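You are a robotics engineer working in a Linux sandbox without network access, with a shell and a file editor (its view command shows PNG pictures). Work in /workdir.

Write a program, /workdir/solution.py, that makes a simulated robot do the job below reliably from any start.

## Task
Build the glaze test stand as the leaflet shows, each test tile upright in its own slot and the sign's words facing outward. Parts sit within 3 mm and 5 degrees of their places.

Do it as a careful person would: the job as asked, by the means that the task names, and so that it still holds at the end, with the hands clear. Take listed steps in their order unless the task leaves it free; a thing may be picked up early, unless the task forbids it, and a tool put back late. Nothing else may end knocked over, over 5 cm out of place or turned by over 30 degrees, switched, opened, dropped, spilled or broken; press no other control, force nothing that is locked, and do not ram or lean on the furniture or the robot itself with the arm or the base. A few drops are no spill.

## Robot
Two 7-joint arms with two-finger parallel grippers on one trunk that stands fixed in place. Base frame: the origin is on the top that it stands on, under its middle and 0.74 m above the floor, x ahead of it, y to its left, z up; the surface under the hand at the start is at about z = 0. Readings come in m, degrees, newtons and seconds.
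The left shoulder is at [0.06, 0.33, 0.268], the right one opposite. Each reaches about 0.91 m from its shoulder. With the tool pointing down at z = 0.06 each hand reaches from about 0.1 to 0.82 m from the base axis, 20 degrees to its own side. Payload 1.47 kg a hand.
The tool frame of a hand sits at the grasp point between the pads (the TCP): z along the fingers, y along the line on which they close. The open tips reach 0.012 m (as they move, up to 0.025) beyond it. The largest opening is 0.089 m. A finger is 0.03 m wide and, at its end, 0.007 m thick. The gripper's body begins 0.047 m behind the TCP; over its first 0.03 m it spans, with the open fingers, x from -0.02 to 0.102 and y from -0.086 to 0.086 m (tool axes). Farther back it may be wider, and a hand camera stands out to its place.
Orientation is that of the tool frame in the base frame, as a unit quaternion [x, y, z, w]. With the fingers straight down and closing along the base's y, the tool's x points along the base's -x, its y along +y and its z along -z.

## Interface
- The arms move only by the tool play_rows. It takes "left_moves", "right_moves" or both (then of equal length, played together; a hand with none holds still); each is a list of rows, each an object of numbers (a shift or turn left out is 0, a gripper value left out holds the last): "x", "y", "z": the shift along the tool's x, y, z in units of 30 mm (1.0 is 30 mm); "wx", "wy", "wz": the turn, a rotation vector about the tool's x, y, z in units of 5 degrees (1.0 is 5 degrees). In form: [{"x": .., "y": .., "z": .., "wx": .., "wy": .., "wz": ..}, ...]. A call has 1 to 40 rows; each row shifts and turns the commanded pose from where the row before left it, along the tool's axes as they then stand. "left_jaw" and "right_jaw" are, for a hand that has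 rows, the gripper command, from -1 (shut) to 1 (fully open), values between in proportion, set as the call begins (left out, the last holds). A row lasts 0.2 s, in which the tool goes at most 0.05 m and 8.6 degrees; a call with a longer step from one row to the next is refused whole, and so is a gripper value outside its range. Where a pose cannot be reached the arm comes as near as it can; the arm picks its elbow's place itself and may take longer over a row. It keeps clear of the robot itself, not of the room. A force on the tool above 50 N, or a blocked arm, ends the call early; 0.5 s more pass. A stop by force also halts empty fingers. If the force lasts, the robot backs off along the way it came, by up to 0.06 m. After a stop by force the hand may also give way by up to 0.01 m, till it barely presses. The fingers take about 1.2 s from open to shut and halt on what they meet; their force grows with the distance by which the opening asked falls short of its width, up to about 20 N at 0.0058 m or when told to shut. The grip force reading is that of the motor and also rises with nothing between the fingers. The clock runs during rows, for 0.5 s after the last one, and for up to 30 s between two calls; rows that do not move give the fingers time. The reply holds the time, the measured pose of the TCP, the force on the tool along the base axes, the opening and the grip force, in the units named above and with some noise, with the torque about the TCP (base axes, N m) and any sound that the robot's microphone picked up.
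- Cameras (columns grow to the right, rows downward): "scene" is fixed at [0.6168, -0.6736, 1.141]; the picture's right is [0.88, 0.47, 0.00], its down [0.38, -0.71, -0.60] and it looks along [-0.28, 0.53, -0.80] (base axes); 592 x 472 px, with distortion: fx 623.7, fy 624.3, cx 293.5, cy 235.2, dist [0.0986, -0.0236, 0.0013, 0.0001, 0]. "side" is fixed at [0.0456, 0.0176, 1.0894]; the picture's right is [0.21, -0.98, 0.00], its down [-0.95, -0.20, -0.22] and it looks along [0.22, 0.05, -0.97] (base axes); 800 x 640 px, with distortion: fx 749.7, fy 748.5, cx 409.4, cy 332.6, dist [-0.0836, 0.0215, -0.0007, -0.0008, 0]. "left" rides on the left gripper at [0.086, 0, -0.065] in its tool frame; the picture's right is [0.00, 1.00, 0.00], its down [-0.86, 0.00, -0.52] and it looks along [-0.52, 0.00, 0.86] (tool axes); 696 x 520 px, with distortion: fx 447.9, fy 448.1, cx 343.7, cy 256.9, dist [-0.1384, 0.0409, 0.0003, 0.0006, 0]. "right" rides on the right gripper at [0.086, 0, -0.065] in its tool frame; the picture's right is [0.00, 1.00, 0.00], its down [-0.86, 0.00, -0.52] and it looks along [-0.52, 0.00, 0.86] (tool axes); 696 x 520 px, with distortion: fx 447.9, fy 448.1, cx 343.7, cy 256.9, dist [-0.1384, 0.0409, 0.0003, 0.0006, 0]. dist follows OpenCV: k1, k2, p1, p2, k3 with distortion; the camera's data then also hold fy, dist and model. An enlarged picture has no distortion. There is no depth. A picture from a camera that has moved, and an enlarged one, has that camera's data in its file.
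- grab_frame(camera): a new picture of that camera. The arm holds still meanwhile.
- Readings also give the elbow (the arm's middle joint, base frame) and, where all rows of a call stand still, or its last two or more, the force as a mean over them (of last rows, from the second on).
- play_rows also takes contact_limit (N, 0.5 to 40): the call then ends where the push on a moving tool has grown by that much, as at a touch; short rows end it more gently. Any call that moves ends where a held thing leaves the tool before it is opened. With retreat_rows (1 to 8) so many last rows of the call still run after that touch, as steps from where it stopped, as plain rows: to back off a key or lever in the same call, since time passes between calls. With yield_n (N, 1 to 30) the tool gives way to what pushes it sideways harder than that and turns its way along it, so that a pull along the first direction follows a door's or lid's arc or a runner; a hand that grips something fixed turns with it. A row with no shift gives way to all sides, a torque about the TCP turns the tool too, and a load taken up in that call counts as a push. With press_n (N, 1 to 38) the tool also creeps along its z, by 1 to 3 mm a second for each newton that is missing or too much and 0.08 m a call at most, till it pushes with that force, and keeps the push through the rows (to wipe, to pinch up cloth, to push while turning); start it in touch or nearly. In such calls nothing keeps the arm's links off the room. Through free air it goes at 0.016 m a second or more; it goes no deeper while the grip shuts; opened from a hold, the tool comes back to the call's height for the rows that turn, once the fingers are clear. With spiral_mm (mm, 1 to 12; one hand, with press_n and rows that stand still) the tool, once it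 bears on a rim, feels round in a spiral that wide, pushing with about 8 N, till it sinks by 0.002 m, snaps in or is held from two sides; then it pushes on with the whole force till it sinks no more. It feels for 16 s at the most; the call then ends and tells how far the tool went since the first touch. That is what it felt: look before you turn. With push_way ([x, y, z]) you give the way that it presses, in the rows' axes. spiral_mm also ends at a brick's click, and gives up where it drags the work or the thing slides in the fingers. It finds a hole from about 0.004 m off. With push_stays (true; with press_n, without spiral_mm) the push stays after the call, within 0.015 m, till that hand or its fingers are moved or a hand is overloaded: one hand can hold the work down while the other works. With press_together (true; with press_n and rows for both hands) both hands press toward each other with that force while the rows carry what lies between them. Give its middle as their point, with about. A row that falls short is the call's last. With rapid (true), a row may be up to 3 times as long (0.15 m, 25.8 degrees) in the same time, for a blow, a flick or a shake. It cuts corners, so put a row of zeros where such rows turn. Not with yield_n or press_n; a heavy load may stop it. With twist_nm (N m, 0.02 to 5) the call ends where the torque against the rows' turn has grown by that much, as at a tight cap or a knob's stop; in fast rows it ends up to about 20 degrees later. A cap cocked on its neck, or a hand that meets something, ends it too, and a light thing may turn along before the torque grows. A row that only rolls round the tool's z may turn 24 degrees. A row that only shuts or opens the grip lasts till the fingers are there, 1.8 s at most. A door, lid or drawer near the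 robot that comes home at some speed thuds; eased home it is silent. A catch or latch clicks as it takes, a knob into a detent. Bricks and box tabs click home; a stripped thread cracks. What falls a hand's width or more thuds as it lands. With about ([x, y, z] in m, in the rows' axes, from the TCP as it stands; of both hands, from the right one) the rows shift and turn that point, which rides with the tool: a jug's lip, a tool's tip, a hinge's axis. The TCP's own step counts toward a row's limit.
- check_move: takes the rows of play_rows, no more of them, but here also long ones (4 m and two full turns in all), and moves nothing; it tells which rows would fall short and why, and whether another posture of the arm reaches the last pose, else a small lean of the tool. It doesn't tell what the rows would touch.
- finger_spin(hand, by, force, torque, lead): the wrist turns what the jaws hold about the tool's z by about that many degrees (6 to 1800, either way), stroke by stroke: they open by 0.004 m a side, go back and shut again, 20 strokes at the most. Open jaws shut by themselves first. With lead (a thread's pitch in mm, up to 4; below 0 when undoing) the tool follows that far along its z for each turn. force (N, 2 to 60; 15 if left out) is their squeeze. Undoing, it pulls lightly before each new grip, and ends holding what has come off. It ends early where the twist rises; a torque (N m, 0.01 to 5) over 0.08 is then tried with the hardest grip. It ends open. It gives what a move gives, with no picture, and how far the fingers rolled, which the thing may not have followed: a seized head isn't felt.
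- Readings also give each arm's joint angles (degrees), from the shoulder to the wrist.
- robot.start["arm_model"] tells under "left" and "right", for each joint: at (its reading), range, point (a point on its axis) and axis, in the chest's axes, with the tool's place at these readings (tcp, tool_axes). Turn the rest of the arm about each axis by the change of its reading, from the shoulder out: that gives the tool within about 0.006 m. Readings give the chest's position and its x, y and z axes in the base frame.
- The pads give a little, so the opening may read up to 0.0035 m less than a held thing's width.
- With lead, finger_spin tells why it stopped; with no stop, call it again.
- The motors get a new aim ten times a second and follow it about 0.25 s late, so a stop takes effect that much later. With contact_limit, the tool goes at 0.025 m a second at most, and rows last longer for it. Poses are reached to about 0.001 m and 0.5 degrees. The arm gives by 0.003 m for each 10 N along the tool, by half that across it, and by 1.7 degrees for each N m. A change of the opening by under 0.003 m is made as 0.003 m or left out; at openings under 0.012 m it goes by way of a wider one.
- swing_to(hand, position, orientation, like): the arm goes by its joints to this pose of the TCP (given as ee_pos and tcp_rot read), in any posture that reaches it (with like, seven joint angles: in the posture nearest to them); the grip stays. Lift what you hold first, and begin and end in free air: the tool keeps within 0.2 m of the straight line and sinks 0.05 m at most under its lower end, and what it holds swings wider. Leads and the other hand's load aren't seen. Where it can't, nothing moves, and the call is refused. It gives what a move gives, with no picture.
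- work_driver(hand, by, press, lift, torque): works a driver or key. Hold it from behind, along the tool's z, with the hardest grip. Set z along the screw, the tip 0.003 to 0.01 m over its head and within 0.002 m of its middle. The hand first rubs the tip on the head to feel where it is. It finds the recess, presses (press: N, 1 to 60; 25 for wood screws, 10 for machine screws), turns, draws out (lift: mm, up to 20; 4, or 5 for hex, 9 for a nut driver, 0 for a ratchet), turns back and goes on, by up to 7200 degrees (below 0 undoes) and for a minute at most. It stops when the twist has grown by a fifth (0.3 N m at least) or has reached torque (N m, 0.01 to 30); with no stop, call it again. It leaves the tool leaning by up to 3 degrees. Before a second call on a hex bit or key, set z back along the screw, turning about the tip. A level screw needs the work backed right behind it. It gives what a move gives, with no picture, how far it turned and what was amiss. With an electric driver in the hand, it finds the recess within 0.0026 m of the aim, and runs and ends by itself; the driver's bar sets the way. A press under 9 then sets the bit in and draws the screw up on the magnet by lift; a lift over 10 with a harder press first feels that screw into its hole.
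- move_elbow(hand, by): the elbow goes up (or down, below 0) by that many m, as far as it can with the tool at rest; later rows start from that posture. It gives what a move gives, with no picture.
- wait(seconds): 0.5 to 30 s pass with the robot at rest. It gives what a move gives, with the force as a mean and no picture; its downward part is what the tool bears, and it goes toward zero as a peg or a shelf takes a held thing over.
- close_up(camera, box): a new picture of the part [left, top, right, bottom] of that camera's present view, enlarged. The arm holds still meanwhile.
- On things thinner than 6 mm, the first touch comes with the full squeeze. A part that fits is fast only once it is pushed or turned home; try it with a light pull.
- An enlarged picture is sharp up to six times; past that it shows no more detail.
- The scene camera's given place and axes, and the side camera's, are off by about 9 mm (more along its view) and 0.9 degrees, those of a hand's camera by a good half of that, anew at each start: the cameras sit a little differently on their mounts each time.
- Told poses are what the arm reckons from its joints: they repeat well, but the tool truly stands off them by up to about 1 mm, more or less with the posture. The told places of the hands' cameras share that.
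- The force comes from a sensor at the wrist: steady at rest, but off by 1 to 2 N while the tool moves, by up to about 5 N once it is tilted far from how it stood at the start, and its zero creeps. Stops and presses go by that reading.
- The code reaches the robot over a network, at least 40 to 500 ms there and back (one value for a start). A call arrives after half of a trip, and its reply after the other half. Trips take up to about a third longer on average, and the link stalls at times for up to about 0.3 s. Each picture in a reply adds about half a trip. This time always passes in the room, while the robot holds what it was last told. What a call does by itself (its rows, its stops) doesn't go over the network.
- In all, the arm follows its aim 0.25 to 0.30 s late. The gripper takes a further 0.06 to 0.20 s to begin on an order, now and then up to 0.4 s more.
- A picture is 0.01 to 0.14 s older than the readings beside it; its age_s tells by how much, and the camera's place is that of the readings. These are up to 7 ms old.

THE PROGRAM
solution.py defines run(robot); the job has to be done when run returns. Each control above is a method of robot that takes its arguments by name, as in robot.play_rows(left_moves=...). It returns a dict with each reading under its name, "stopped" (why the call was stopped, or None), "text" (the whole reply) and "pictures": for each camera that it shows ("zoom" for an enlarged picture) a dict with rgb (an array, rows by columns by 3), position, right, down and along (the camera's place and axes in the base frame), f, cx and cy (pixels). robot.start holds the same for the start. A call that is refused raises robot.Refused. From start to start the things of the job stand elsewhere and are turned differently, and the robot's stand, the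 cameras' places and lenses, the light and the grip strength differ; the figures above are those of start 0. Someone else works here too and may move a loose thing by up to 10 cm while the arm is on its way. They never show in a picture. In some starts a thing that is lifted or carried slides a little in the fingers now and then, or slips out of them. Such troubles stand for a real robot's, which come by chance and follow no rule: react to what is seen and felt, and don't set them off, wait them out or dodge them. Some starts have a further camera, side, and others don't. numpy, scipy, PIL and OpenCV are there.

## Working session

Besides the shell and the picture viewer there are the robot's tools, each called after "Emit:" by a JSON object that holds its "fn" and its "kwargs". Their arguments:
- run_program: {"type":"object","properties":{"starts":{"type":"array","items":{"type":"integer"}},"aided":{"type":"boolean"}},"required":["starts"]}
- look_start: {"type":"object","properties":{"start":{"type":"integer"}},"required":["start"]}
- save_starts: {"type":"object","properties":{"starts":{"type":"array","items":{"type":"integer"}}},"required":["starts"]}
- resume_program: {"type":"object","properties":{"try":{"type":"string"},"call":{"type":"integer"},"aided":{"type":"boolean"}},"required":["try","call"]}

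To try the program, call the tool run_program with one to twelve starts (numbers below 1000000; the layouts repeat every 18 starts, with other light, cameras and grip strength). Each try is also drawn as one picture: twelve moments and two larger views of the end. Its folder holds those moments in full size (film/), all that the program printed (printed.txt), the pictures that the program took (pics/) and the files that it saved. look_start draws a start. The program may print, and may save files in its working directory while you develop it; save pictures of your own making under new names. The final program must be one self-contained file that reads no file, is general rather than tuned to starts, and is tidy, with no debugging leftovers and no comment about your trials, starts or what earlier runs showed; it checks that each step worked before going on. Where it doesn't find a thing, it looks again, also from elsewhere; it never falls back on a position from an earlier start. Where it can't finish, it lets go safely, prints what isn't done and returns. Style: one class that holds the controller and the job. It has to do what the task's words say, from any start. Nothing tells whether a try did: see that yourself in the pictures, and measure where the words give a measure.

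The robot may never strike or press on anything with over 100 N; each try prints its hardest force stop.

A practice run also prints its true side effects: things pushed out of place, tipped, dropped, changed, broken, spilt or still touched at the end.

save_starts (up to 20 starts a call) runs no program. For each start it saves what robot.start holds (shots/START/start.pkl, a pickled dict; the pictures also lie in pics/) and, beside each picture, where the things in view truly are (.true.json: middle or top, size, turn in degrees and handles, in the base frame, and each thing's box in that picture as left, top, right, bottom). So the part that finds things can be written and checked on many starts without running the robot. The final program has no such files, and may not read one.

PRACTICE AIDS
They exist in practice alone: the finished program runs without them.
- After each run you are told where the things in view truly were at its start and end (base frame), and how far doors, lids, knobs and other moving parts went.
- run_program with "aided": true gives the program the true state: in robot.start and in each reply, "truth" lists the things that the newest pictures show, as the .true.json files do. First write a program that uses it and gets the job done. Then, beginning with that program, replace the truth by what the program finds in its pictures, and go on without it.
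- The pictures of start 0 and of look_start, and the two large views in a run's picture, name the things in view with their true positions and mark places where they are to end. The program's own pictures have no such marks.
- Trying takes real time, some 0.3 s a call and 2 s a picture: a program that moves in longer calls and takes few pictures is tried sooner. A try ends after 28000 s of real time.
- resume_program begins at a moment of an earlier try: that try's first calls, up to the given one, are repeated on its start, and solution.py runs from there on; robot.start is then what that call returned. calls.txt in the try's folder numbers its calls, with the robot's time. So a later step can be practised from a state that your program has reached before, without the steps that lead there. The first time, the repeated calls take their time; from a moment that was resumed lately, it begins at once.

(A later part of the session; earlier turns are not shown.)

View /workdir/v/a.png

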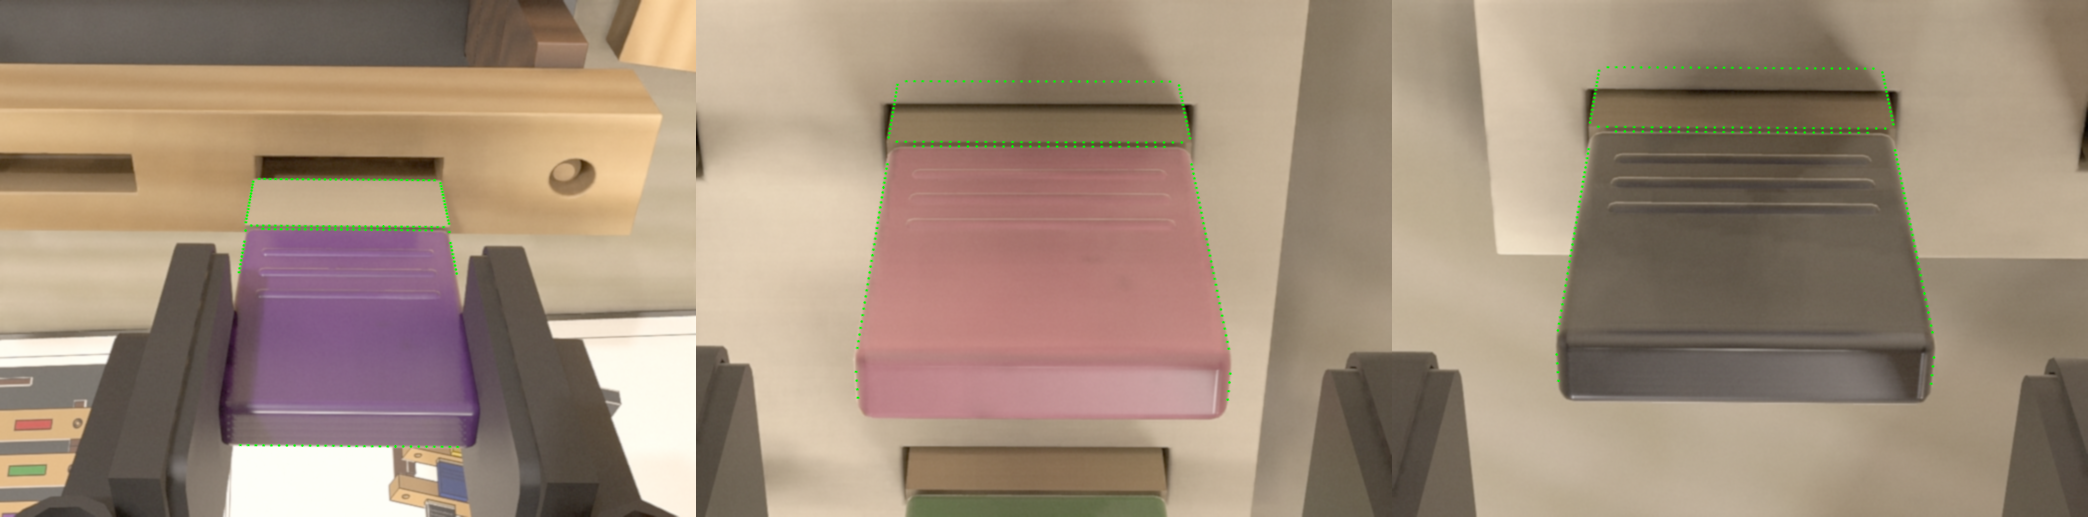

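```bash
cd /workdir && ls && wc -l src/* && cat mk.sh && cat src/a_head.py
```

```text
__pycache__
cal0.pkl
devrec.py
devrun.py
devtools.py
exp_survey.py
explore_base.py
final.py
m1.py
m2.py
m3.py
m4.py
m5.py
m6.py
m7.py
m8.py
m9.py
meas.py
mk.sh
mont.py
off.py
pics
runs
shots
show.py
solution.py
src
start0
t_cal.py
t_cal2.py
t_cal3.py
t_cal4.py
t_cmd.py
t_find.py
t_m.py
t_tile.py
t_tile2.py
v
  263 src/a_head.py
  132 src/b_arm.py
  184 src/c_see.py
  142 src/d_find.py
  225 src/e_job.py
  946 total
#!/bin/bash
cd /workdir
cat src/a_head.py src/b_arm.py src/c_see.py src/d_find.py src/e_job.py > final.py
cat final.py devtools.py devrec.py devrun.py $1 > solution.py
python3 -m py_compile solution.py
"""Builds the glaze test stand with the two arms and their hand cameras.

Lengths are in mm, angles in degrees, poses are 4x4 matrices in the base frame.
A part's own frame sits in the middle of its foot, with x from the stand's front
to its back and y along the rails.
"""
import itertools
from types import SimpleNamespace as Record

import cv2
import numpy as np
from scipy.optimize import linear_sum_assignment
from scipy.spatial.transform import Rotation


def frame(x=0.0, y=0.0, z=0.0, yaw=0.0, pitch=0.0, roll=0.0):
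    pose = np.eye(4)
    pose[:3, :3] = Rotation.from_euler("ZYX", [yaw, pitch, roll], degrees=True).as_matrix()
    pose[:3, 3] = x, y, z
    return pose


def step(vector):
    """The pose of a shift and a rotation vector."""
    pose = np.eye(4)
    pose[:3, :3] = Rotation.from_rotvec(vector[3:], degrees=True).as_matrix()
    pose[:3, 3] = vector[:3]
    return pose


def between(a, b):
    """The shift and rotation vector that lead from pose a to pose b, in a's axes."""
    pose = inverse(a) @ b
    return np.r_[pose[:3, 3], Rotation.from_matrix(pose[:3, :3]).as_rotvec(degrees=True)]


def inverse(pose):
    return np.linalg.inv(pose)


def apply(pose, points):
    return np.asarray(points, float) @ pose[:3, :3].T + pose[:3, 3]


def unit(vectors):
    return vectors / (np.linalg.norm(vectors, axis=-1, keepdims=True) + 1e-12)


def raised(pose, height):
    return frame(z=height) @ pose


def heading(pose):
    return np.degrees(np.arctan2(-pose[0, 1], pose[1, 1]))


def lean(pose):
    return np.degrees(np.arccos(np.clip(pose[2, 2], -1, 1)))


def line(a, b, radius=0.0, outward=(0, 0, 0)):
    """An edge; one with a radius is the outline of a rounding on its outward side."""
    return np.r_[a, b, radius, outward].astype(float)


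def outline(corners):
    return [line(a, b) for a, b in zip(corners, np.roll(corners, -1, 0))]


def rim(x, y, depth, width, z):
    signs = (-1, -1), (1, -1), (1, 1), (-1, 1)
    return outline([(x + i * depth / 2, y + j * width / 2, z) for i, j in signs])


def ring(x, y, radius, z):
    angles = np.arange(10) * np.pi / 5
    radius /= np.cos(np.pi / 10)
    return outline([(x + radius * np.cos(a), y + radius * np.sin(a), z) for a in angles])


def uprights(depth, width, low, high):
    return [line((*edge[:2], low), (*edge[:2], high)) for edge in rim(0, 0, depth, width, 0)]


def box(x, y, depth, width, low, high):
    return (x - depth / 2, y - width / 2, low), (x + depth / 2, y + width / 2, high)


def corners(boxes):
    picks = np.array(list(itertools.product((0, 1), repeat=3)))
    return np.asarray(boxes, float)[:, picks, np.arange(3)].reshape(-1, 3)


def shape(boxes, edges, spacing, **more):
    """A model: solid boxes, and points along the edges that a camera can see."""
    points, rest = [], []
    for edge in edges:
        a, b = edge[:3], edge[3:6]
        length = np.linalg.norm(b - a)
        count = max(1, int(length / spacing) - 1)
        points += list(np.linspace(a, b, count + 2)[1:-1])
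        rest += [np.r_[(b - a) / length, edge[6:]]] * count
    rest = np.array(rest)
    return Record(boxes=np.array(boxes, float), points=np.array(points), ways=rest[:, :3],
                  radii=rest[:, 3], outward=unit(rest[:, 4:]), **more)


def slab(depth, width, height, slots, spacing, extra=()):
    top = rim(0, 0, depth, width, height)
    for slot in slots:
        top += rim(*slot, height)
    edges = top + rim(0, 0, depth, width, 0) + uprights(depth, width, 0, height) + list(extra)
    return shape([box(0, 0, depth, width, 0, height)], edges, spacing, top=np.array(top))


def stepped_side():
    profile = [(-60, 0), (-60, 26), (-20, 26), (-20, 56), (20, 56), (20, 86), (60, 86), (60, 0)]
    edges = [line((x, -5, z), (x, 5, z)) for x, z in profile]
    for y in (-5, 5):
        edges += outline([(x, y, z) for x, z in profile])
    boxes = []
    for x, z in STEPS:
        boxes += [box(x, 0, 40, 10, 0, z), box(x, 0, 5, 5, z, z + 15)]
        edges += [line((x, 0, z + 2), (x, 0, z + 13), 3.5, way)
                  for way in ((1, 0, 0), (-1, 0, 0), (0, 1, 0), (0, -1, 0))]
    return shape(boxes, edges, 1.5)


def test_tile():
    edges = rim(0, 0, 8, 34, 0) + uprights(8, 34, 0, 17) + rim(0, 0, 8, 34, 17.1)
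    for i, j in itertools.product((-1, 1), repeat=2):
        edges.append(line((3 * i, 16 * j, 19), (3 * i, 16 * j, 53), 1, (i, j, 0)))
    for i in (-1, 1):
        edges.append(line((3 * i, -15, 54), (3 * i, 15, 54), 1, (i, 0, 1)))
        edges.append(line((-3, 16 * i, 54), (3, 16 * i, 54), 1, (0, i, 1)))
    return shape([box(0, 0, 8, 34, 0, 55)], edges, 1.0)


def leaflet():
    top = 135, 265
    sheet = outline([(0, -210, 0), (0, 210, 0), (top[0], 210, top[1]), (top[0], -210, top[1])])
    shares = np.linspace(0, 1, 13)
    return shape([((a * top[0], -210, a * top[1]), (195, 210, b * top[1]))
                  for a, b in zip(shares, shares[1:])], sheet, 12.0)


def finger_outlines():
    edges = []
    for s in (-1, 1):
        edges += [line((11, s * 44.35, 10.48), (-11, s * 44.35, 10.48)),
                  line((-13.73, s * 44.35, 7), (-13.73, s * 44.35, -16)),
                  line((15, s * 47.0, 11.29), (15, s * 50.7, 11.29)),
                  line((15, s * 52.62, 8), (15, s * 52.62, -1)),
                  line((9, s * 58.0, 0), (9, s * 58.1, -16))]
    return shape(np.zeros((0, 2, 3)), edges, 0.6)


def fingertip(opening):
    """How far the fingers reach beyond the TCP."""
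    return 12 + 55 * (np.cos(np.arcsin((opening / 2 - 8.9) / 55)) - 0.7644)


def gripper_boxes(opening):
    h, tip = opening / 2, fingertip(opening)
    boxes = [((-22, -52, -130), (30, 52, -47)), ((-58, -16, -118), (-32, 16, -80)),
             ((30, -14, -135), (110, 14, -64)), ((-48, -48, -300), (48, 48, -130))]
    for x, inner, outer, low, high in ((16, 0, 7, tip - 38, tip), (8.5, 7, 14, tip - 38, tip - 10),
                                       (14, 2, 19, tip - 56, tip - 36), (7, 14, 34, -50, tip - 52),
                                       (7, 30, min(53, 86 - h), -55, -38)):
        boxes += [((-x, h + inner, low), (x, h + outer, high)),
                  ((-x, -h - outer, low), (x, -h - inner, high))]
    return np.array(boxes, float)


def solids(pose, boxes):
    """Boxes as rows of middle, three axes and half sizes."""
    boxes = np.asarray(boxes, float).reshape(-1, 2, 3)
    rows = np.empty((len(boxes), 5, 3))
    rows[:, 0], rows[:, 1:4] = apply(pose, boxes.mean(1)), pose[:3, :3].T
    rows[:, 4] = (boxes[:, 1] - boxes[:, 0]) / 2
    return rows


def gap(these, those):
    """A lower bound of the distance between two sets of solids; below 0 they overlap."""
    apart = np.linalg.norm(these[:, None, 0] - those[None, :, 0], axis=2)
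    apart -= np.linalg.norm(these[:, 4], axis=1)[:, None] + np.linalg.norm(those[:, 4], axis=1)
    i, j = np.nonzero(apart < 30)
    if not len(i):
        return 30.0
    a, b = these[i], those[j]
    crossed = np.cross(a[:, 1:4, None], b[:, None, 1:4]).reshape(-1, 9, 3)
    axes = np.concatenate([a[:, 1:4], b[:, 1:4], unit(crossed)], 1)
    room = np.abs(axes @ (a[:, 0] - b[:, 0])[..., None])
    for solid in (a, b):
        room -= np.abs(axes @ solid[:, 1:4].transpose(0, 2, 1)) @ solid[:, 4, :, None]
    room[np.linalg.norm(axes, axis=2) < 0.5] = -np.inf
    return min(30.0, room.max(1).min())


def hidden(points, eye, blockers):
    """Which of the points lie behind one of the solids."""
    if not len(blockers) or not len(points):
        return np.zeros(len(points), bool)
    origin = np.einsum("bij,bj->bi", blockers[:, 1:4], eye - blockers[:, 0])
    rays = np.einsum("bij,nj->nbi", blockers[:, 1:4], points - eye) + 1e-9
    a, b = (-blockers[:, 4] - origin) / rays, (blockers[:, 4] - origin) / rays
    enter, leave = np.minimum(a, b).max(2), np.maximum(a, b).min(2)
    return ((enter < leave) & (enter > 0) & (enter < 1)).any(1)


def project(view, points):
    local = apply(inverse(view.pose), points)
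    return view.centre + view.f * local[..., :2] / np.maximum(local[..., 2:], 1.0)


def sample(image, pixels):
    grid = pixels.reshape(len(pixels), -1, 2).astype(np.float32)
    values = cv2.remap(image, grid, None, cv2.INTER_LINEAR, borderMode=cv2.BORDER_REPLICATE)
    return values.reshape(pixels.shape[:-1] + image.shape[2:])


STEPS = (-40, 26), (0, 56), (40, 86)
SLOTS = 58, 0, -58
ROWS = ("red", "orange", "yellow"), ("green", "white", "blue"), ("purple", "pink", "black")
SLOT_FLOOR = 7.2
SIDE_SEATS = [frame(12, y, SLOT_FLOOR) for y in (-100, 100)]
RAIL_SEATS = [frame(12 + x, 0, SLOT_FLOOR + z) for x, z in STEPS]
TILE_SEATS = [frame(0, y, SLOT_FLOOR) for y in SLOTS]
SIGN_SEAT = frame(-68, 0, SLOT_FLOOR)
BLOCK_SEATS = [("side", frame(15, -28, 6)), ("side", frame(15, 28, 6)), ("sign", frame(-71, 0, 6))]
SETTER_SEATS = [("tile", frame(x, y, 6)) for x in (-52, 0, 52) for y in SLOTS]

SHAPES = {
    "plinth": slab(166, 250, 18, [(12, -100, 121.2, 11.2), (12, 100, 121.2, 11.2),
                                  (-68, 0, 7.2, 101.2)], 2.0),
    "block": slab(170, 116, 15, [(15, -28, 122.4, 12), (15, 28, 122.4, 12), (-71, 0, 8, 102.4)], 2.5),
    "setter": slab(140, 176, 15, [(x, y, 10.3, 36.4) for x in (-52, 0, 52) for y in SLOTS], 2.5),
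    "rail": slab(28, 228, 18, [(0, y, 9.2, 35.2) for y in SLOTS], 1.5,
                 ring(0, -100, 4.3, 18) + ring(0, 100, 4.3, 18)),
    "sign": slab(6, 100, 36, [], 1.2),
    "side": stepped_side(),
    "tile": test_tile(),
    "leaflet": leaflet(),
    "fingers": finger_outlines(),
}

GLAZES = {"red": (-0.3, -1.5, -1.4), "orange": (0.0, -0.8, -1.5), "yellow": (-0.15, -0.25, -1.5),
          "green": (-1.2, -0.55, -1.0), "white": (-0.05, 0.0, 0.1), "blue": (-1.3, -0.9, -0.05),
          "purple": (-0.6, -1.1, -0.15), "pink": (-0.05, -0.45, -0.15), "black": (-1.3, -1.2, -1.0)}

HANDS = "left", "right"
DOWN = frame(pitch=180)
CAMERA_TILT = 31.13
CAMERA_MOUNT = frame(86.6, 0, -65, pitch=-CAMERA_TILT) @ frame(yaw=90)
WIDEST = 88.7
LOOKOUTS = (("right", 280, -200), ("left", 280, 330), ("left", 300, 50), ("right", 300, -420),
            ("left", 380, 480), ("right", 400, -100), ("left", 200, 200), ("right", 200, -250))
RESTS = {"left": frame(350, 430, 400, 180) @ DOWN, "right": frame(350, -450, 400, 180) @ DOWN}
ROW_KEYS = "x", "y", "z", "wx", "wy", "wz"
ROW_UNITS = np.array([30, 30, 30, 5, 5, 5])
```

```bash
cd /workdir && cat src/b_arm.py src/c_see.py
```

```text
class StandBuilder:
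    """The controller of both arms and the job."""

    def __init__(self, robot):
        self.robot = robot
        self.reply = robot.start
        self.arms = robot.start["arm_model"]
        self.lens = {hand: robot.start["pictures"][hand] for hand in HANDS}
        self.chest = np.eye(4)
        self.chest[:3, 3] = 1000 * np.array(robot.start["chest position"])
        self.aim = {hand: self.tool(hand) for hand in HANDS}
        self.mount = {hand: CAMERA_MOUNT for hand in HANDS}
        self.random = np.random.default_rng(0)
        self.parts = []
        self.fixtures = solids(np.eye(4), [box(0, 0, 130, 130, 0, 600)] + [
            box(*self.shoulder(hand)[:2], 130, 130, 0, 330) for hand in HANDS])

    # Arms

    def tool(self, hand):
        pose = np.eye(4)
        pose[:3, :3] = Rotation.from_quat(self.reply[f"{hand}_tcp_rot"]).as_matrix()
        pose[:3, 3] = 1000 * np.array(self.reply[f"{hand}_ee_pos"])
        return pose

    def opening(self, hand):
        return 1000 * self.reply[f"{hand}_opening"]

    def joints(self, hand):
        return np.array(self.reply[f"{hand}_joint angles"], float)

    def shoulder(self, hand):
        return apply(self.chest, 1000 * np.array(self.arms[hand]["point"][0]))

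    def bearing(self, hand, pose):
        dx, dy, _ = pose[:3, 3] - self.shoulder(hand)
        return np.degrees(np.arctan2(dy, dx))

    def wrist_turn(self, hand, pose):
        """The hand's heading against the arm's; the wrist cannot pass through 0 or 360."""
        return (heading(pose) - self.bearing(hand, pose)) % 360

    def forward(self, hand, joints):
        """The tool's pose at these joint angles, and each joint's point and axis."""
        arm, pose, points, axes = self.arms[hand], self.chest, [], []
        for angle, point, axis in zip(joints - arm["at"], 1000 * np.array(arm["point"]), arm["axis"]):
            points.append(apply(pose, point))
            axes.append(pose[:3, :3] @ axis)
            turn = step(np.r_[0, 0, 0, angle * unit(np.array(axis))])
            turn[:3, 3] = point - turn[:3, :3] @ point
            pose = pose @ turn
        tool = np.eye(4)
        tool[:3, :3], tool[:3, 3] = np.array(arm["tool_axes"]).T, 1000 * np.array(arm["tcp"])
        return pose @ tool, np.array(points), np.array(axes)

    def posture(self, hand, goal):
        """Joint angles for a pose with the elbow up, or None if it is out of easy reach."""
        side = 1 if hand == "right" else -1
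        joints = np.array([side * self.bearing(hand, goal), -10, 0, 120, 0, 65,
                           side * (180 - self.wrist_turn(hand, goal))], float)
        free = [0, 1, 3, 4, 5, 6]
        for _ in range(30):
            pose, points, axes = self.forward(hand, joints)
            miss = (between(pose, goal).reshape(2, 3) @ pose[:3, :3].T).ravel() * [1, 1, 1, 4, 4, 4]
            if np.abs(miss).max() < 0.5:
                low, high = np.array(self.arms[hand]["range"]).T
                margin = np.minimum(joints - low, high - joints)
                return joints if (margin > [10, 10, 0, 4, 15, 8, 20]).all() else None
            slopes = np.c_[np.radians(np.cross(axes, pose[:3, 3] - points)), 4 * axes][free].T
            change = np.linalg.solve(slopes.T @ slopes + 0.01 * np.eye(6), slopes.T @ miss)
            joints[free] += change * min(1, 20 / np.abs(change).max())
        return None

    def path(self, hand, start, goal, pace=40.0):
        """Poses along a straight line, turning the way round that the wrist allows."""
        turn = (heading(goal) - heading(start) + 180) % 360 - 180
        if abs(turn) > 15:
            swept = (self.wrist_turn(hand, goal) + self.bearing(hand, goal)
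                     - self.wrist_turn(hand, start) - self.bearing(hand, start))
            turn += 360 * round((swept - turn) / 360)
        tilt = between(frame(yaw=turn) @ start, goal)[3:]
        shift = goal[:3, 3] - start[:3, 3]
        count = max(1, np.linalg.norm(shift) / pace, (abs(turn) + np.linalg.norm(tilt)) / 8)
        count, poses = int(np.ceil(count)), []
        for share in np.arange(1, count + 1) / count:
            pose = frame(yaw=share * turn) @ start @ step(np.r_[0, 0, 0, share * tilt])
            pose[:3, 3] = start[:3, 3] + share * shift
            poses.append(pose)
        return poses

    def play(self, hand, poses, opening=None, **options):
        """Moves through the poses. True if nothing stopped the hand."""
        if opening is not None:
            options[f"{hand}_jaw"] = float(np.clip(2 * opening / WIDEST - 1, -1, 1))
        for first in range(0, len(poses), 40):
            rows, length = [], 0.0
            for pose in poses[first:first + 40]:
                change = between(self.aim[hand], pose) / ROW_UNITS
                length += 30 * np.linalg.norm(change[:3])
                rows.append({key: float(v) for key, v in zip(ROW_KEYS, change) if abs(v) > 1e-7})
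                self.aim[hand] = pose
            self.reply = self.robot.play_rows(**{f"{hand}_moves": rows}, **options)
            miss = between(self.aim[hand], self.tool(hand))
            if self.reply["stopped"] or np.abs(miss).max() > 3 + length / 100:
                self.aim[hand] = self.tool(hand)
                return False
            self.aim[hand] = self.aim[hand] @ step(miss * min(1.0, 0.25 + length / 100))
        return True

    def move(self, hand, *goals, pace=40.0, **options):
        poses = [self.aim[hand]]
        for goal in goals:
            poses += self.path(hand, poses[-1], goal, pace) + [goal]
        return self.play(hand, poses[1:], **options)

    def set_jaw(self, hand, opening):
        self.play(hand, [self.aim[hand]] * 3, opening)

    def swing(self, hand, goal):
        """Goes by the joints to a pose in free air, in the posture with the elbow up."""
        joints = self.posture(hand, goal)
        if joints is None:
            return False
        try:
            self.reply = self.robot.swing_to(
                hand=hand, position=list(goal[:3, 3] / 1000), like=list(joints),
                orientation=list(Rotation.from_matrix(goal[:3, :3]).as_quat()))
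        except self.robot.Refused:
            return False
        self.aim[hand] = self.tool(hand)
        return not self.reply["stopped"]

    # Cameras

    def look(self, hand, points=None, margin=12):
        """A picture from a hand camera, enlarged to the given points."""
        lens = self.lens[hand]
        size = np.array(lens["rgb"].shape[1::-1])
        low, high = np.zeros(2), size
        if points is not None:
            local = apply(inverse(self.tool(hand) @ self.mount[hand]), points)
            rays = np.clip(local[:, :2] / np.maximum(local[:, 2:], 1.0), -1.0, 1.0)
            squared = (rays ** 2).sum(1, keepdims=True)
            rays *= 1 + lens["dist"][0] * squared + lens["dist"][1] * squared ** 2
            pixels = np.clip(lens["f"] * rays + (lens["cx"], lens["cy"]), 0, size)
            extent = size * np.clip(((np.ptp(pixels, axis=0) + 2 * margin) / size).max(), 1 / 6, 1)
            low = np.clip((pixels.min(0) + pixels.max(0) - extent) / 2, 0, size - extent)
            high = low + extent
        reply = self.robot.close_up(camera=hand, box=[int(v) for v in (*low, *high)])
        picture = reply["pictures"]["zoom"]
        told = np.eye(4)
        axes = np.stack([picture[key] for key in ("right", "down", "along")], 1)
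        told[:3, :3] = Rotation.from_matrix(axes).as_matrix()
        told[:3, 3] = 1000 * np.array(picture["position"])
        tool = told @ inverse(CAMERA_MOUNT)
        for part in self.parts:
            if part.hand == hand:
                part.pose = tool @ part.grip
        other = HANDS[hand == "left"]
        hands = np.concatenate([solids(tool, np.delete(gripper_boxes(self.opening(hand)), 2, 0)),
                                solids(self.tool(other), gripper_boxes(self.opening(other)))])
        return Record(image=cv2.GaussianBlur(picture["rgb"].astype(np.float32), (0, 0), 0.7),
                      f=picture["f"], centre=np.array([picture["cx"], picture["cy"]]),
                      pose=tool @ self.mount[hand], tool=tool, hands=hands)

    def bodies(self, parts):
        return np.concatenate([np.zeros((0, 5, 3))]
                              + [solids(part.pose, SHAPES[part.kind].boxes) for part in parts])

    def in_sight(self, view, points, parts):
        """Which of these points on the parts the picture shows."""
        own = self.bodies(parts)
        own[:, 4] -= 0.05
        others = [p for p in self.parts if p.known and not any(p is q for q in parts)]
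        others = np.concatenate([self.bodies(others), view.hands])
        others[:, 4] += 0.8
        pixels = project(view, points)
        seen = ((pixels > 4) & (pixels < np.array(view.image.shape[1::-1]) - 5)).all(1)
        seen[seen] = ~hidden(points[seen], view.pose[:3, 3], np.concatenate([own, others]))
        return seen

    def visible_edges(self, view, parts, most):
        """Points on the parts' edges that the picture shows, and the edges' directions."""
        found = []
        for part in parts:
            model = SHAPES[part.kind]
            points = apply(part.pose, model.points)
            ways, outward = model.ways @ part.pose[:3, :3].T, model.outward @ part.pose[:3, :3].T
            across = np.cross(ways, unit(points - view.pose[:3, 3]))
            facing = (unit(across) * outward).sum(1)
            bulge = unit(across) * np.sign(facing)[:, None]
            usable = ((model.radii == 0) | (np.abs(facing) > 0.707)) & (np.linalg.norm(across, axis=1) > 0.25)
            points += bulge * model.radii[:, None]
            found.append(np.stack([points, ways, points + 0.5 * bulge], 1)[usable])
        found = np.concatenate(found)
        found = found[self.in_sight(view, found[:, 2], parts)]
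        if len(found) > most:
            found = found[np.linspace(0, len(found) - 1, most).astype(int)]
        return found[:, 0], found[:, 1]

    def edge_clues(self, view, parts, base, spread, reach, most):
        """For points on the parts' edges: how they shift in the picture as the pose changes,
        and the offsets and strengths of the picture's edges near them."""
        points, ways = self.visible_edges(view, parts, most)
        if len(points) < 5:
            return np.zeros((0, 6)), np.zeros((0, 5)), np.zeros((0, 5))
        pixels = project(view, points)
        along = unit(project(view, points + 0.1 * ways) - pixels)
        normal = along[:, ::-1] * (1, -1)
        slopes = np.stack([((project(view, apply(base @ step(change) @ inverse(base), points)) - pixels)
                            * normal).sum(1) * 100 for change in np.diag(spread) / 100], 1)
        if reach is None:
            reach = np.clip(2.5 * np.percentile(np.linalg.norm(slopes, axis=1), 90), 8, 160)
        stride = max(0.5, reach / 60)
        image = view.image if stride < 1 else cv2.GaussianBlur(view.image, (0, 0), 0.6 * stride)
        offsets = np.arange(-reach - 2 * stride, reach + 2.1 * stride, stride)
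        across = pixels[:, None] + offsets[:, None] * normal[:, None]
        profile = np.mean([sample(image, across + k * max(1.0, stride) * along[:, None])
                           for k in (-3, -1.5, 0, 1.5, 3)], 0)
        span = max(1, round(1 / stride))
        change = np.linalg.norm(profile[:, 2 * span:] - profile[:, :-2 * span], axis=2)
        contrast = change / (profile[:, span:-span].mean(2) + 40)
        before, here, after = change[:, :-2], change[:, 1:-1], change[:, 2:]
        peaks = np.where((here >= before) & (here > after), contrast[:, 1:-1], 0)
        fine = np.clip(0.5 * (before - after) / (before - 2 * here + after - 1e-6), -0.5, 0.5)
        best = np.argsort(-peaks, axis=1)[:, :5]
        offsets = np.take_along_axis(offsets[span + 1:-span - 1] + stride * fine, best, 1)
        peaks = np.take_along_axis(peaks, best, 1) ** 2
        return slopes, offsets, peaks / (peaks + 0.08 ** 2)

    def fit(self, views, parts, spread, base=None):
        """Moves the parts as one until their edges meet those in the pictures.

        spread is the uncertainty of shift and turn in the axes of base. Returns the share
        of the visible edges that were found, or 0 if too few are in view.
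        """
        base = parts[0].pose if base is None else base
        local = [inverse(base) @ part.pose for part in parts]
        spread, total, share = np.array(spread, float), np.zeros(6), 0.0
        for reach, tries, most in ((None, 150, 220), (8.0, 1, 500), (4.0, 1, 500)):
            clues = [self.edge_clues(view, parts, base, spread, reach, most) for view in views]
            slopes, offsets, strengths = (np.concatenate(c) for c in zip(*clues))
            if len(slopes) < 15:
                return 0.0
            guesses = self.random.normal(size=(tries, 6)) * np.linspace(0, 1.5, tries)[:, None]
            widest = max(2.0, np.abs(offsets).max() / 12)
            for width in np.geomspace(widest, max(1.0, widest / 6), 7):
                misses = offsets - (guesses @ slopes.T)[..., None]
                weights = strengths * np.exp(-0.5 * (misses / width) ** 2)
                nearest = weights.argmax(2)[..., None]
                weights, misses = (np.take_along_axis(v, nearest, 2)[..., 0] for v in (weights, misses))
                weighted = weights[:, None] * slopes.T / width ** 2
                pull = (weighted @ misses[..., None])[..., 0] - guesses - total
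                guesses += np.linalg.solve(weighted @ slopes + np.eye(6), pull[..., None])[..., 0]
            best = (weights.sum(1) - 0.5 * ((guesses + total) ** 2).sum(1)).argmax()
            total += guesses[best]
            base = base @ step(guesses[best] * spread)
            for part, pose in zip(parts, local):
                part.pose = base @ pose
            share = weights[best].mean()
        return share

    def viewpoint(self, hand, point, distance, yaw, tilt):
        """The tool pose from which the camera looks at a point."""
        camera = frame(yaw=yaw, pitch=tilt) @ DOWN @ self.mount[hand]
        camera[:3, 3] = np.array(point) - distance * camera[:3, 2]
        return camera @ inverse(self.mount[hand])

    def fit_fingers(self, hand, views, mount, spread):
        views = [Record(**{**vars(view), "pose": mount, "hands": view.hands[:0]}) for view in views]
        fingers = Record(kind="fingers", pose=np.eye(4))
        parts, self.parts = self.parts, []
        share = self.fit(views, [fingers], spread, mount)
        self.parts = parts
        return share, inverse(fingers.pose) @ mount

    def calibrate(self, hand):
        """Finds how the camera sits on the hand from the outlines of the open fingers."""
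        view = self.look(hand)
        fits = [self.fit_fingers(hand, [view], CAMERA_MOUNT @ frame(z=z), (4, 4, 4, 0.3, 0.3, 0.5))
                for z in (0, 7, -7, 14, -14, 21, -21)]
        self.mount[hand] = max(fits, key=lambda fit: fit[0])[1]
        tips = [corners([box(0, y, 30, 16, -16, 13)]) for y in (-52, 52)]
        views = [self.look(hand, apply(self.tool(hand), points)) for points in tips]
        share, self.mount[hand] = self.fit_fingers(hand, views, self.mount[hand], (1, 1, 1, 0.5, 0.5, 0.5))
        return view if share > 0.65 else None

    def level_camera(self, hand):
        """Removes the tilt left in the camera's mount: it shifts the plinth opposite ways
        when seen from opposite sides."""
        plinth, seen = self.plinth, []
        for yaw in (180, 0):
            goal = self.viewpoint(hand, plinth.pose[:3, 3], 400, yaw, 25)
            if self.posture(hand, goal) is None or not self.travel(hand, goal):
                return
            view = self.look(hand, self.outline_of(plinth))
            if self.fit([view], [plinth], (4, 4, 0, 0, 0, 1)) < 0.6:
                return
            seen.append(plinth.pose)
        middle = seen[0] @ step(between(*seen) / 2)
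        plinth.pose = middle
        if self.fit([view], [plinth], (0, 0, 0, 0.4, 0.4, 0), view.tool) > 0.6:
            self.mount[hand] = inverse(view.tool) @ middle @ inverse(plinth.pose) @ view.pose
        plinth.pose = middle

    def outline_of(self, *parts):
        return np.concatenate([apply(part.pose, corners(SHAPES[part.kind].boxes)) for part in parts])

    def colour(self, view, part, points):
        """The logarithm of the middle colour at these points of a part, or None if hidden."""
        points = apply(part.pose, points)
        points = points[self.in_sight(view, points, [part])]
        if len(points) < 6:
            return None
        return np.log(np.median(sample(view.image, project(view, points)), axis=0).ravel() + 8)
```

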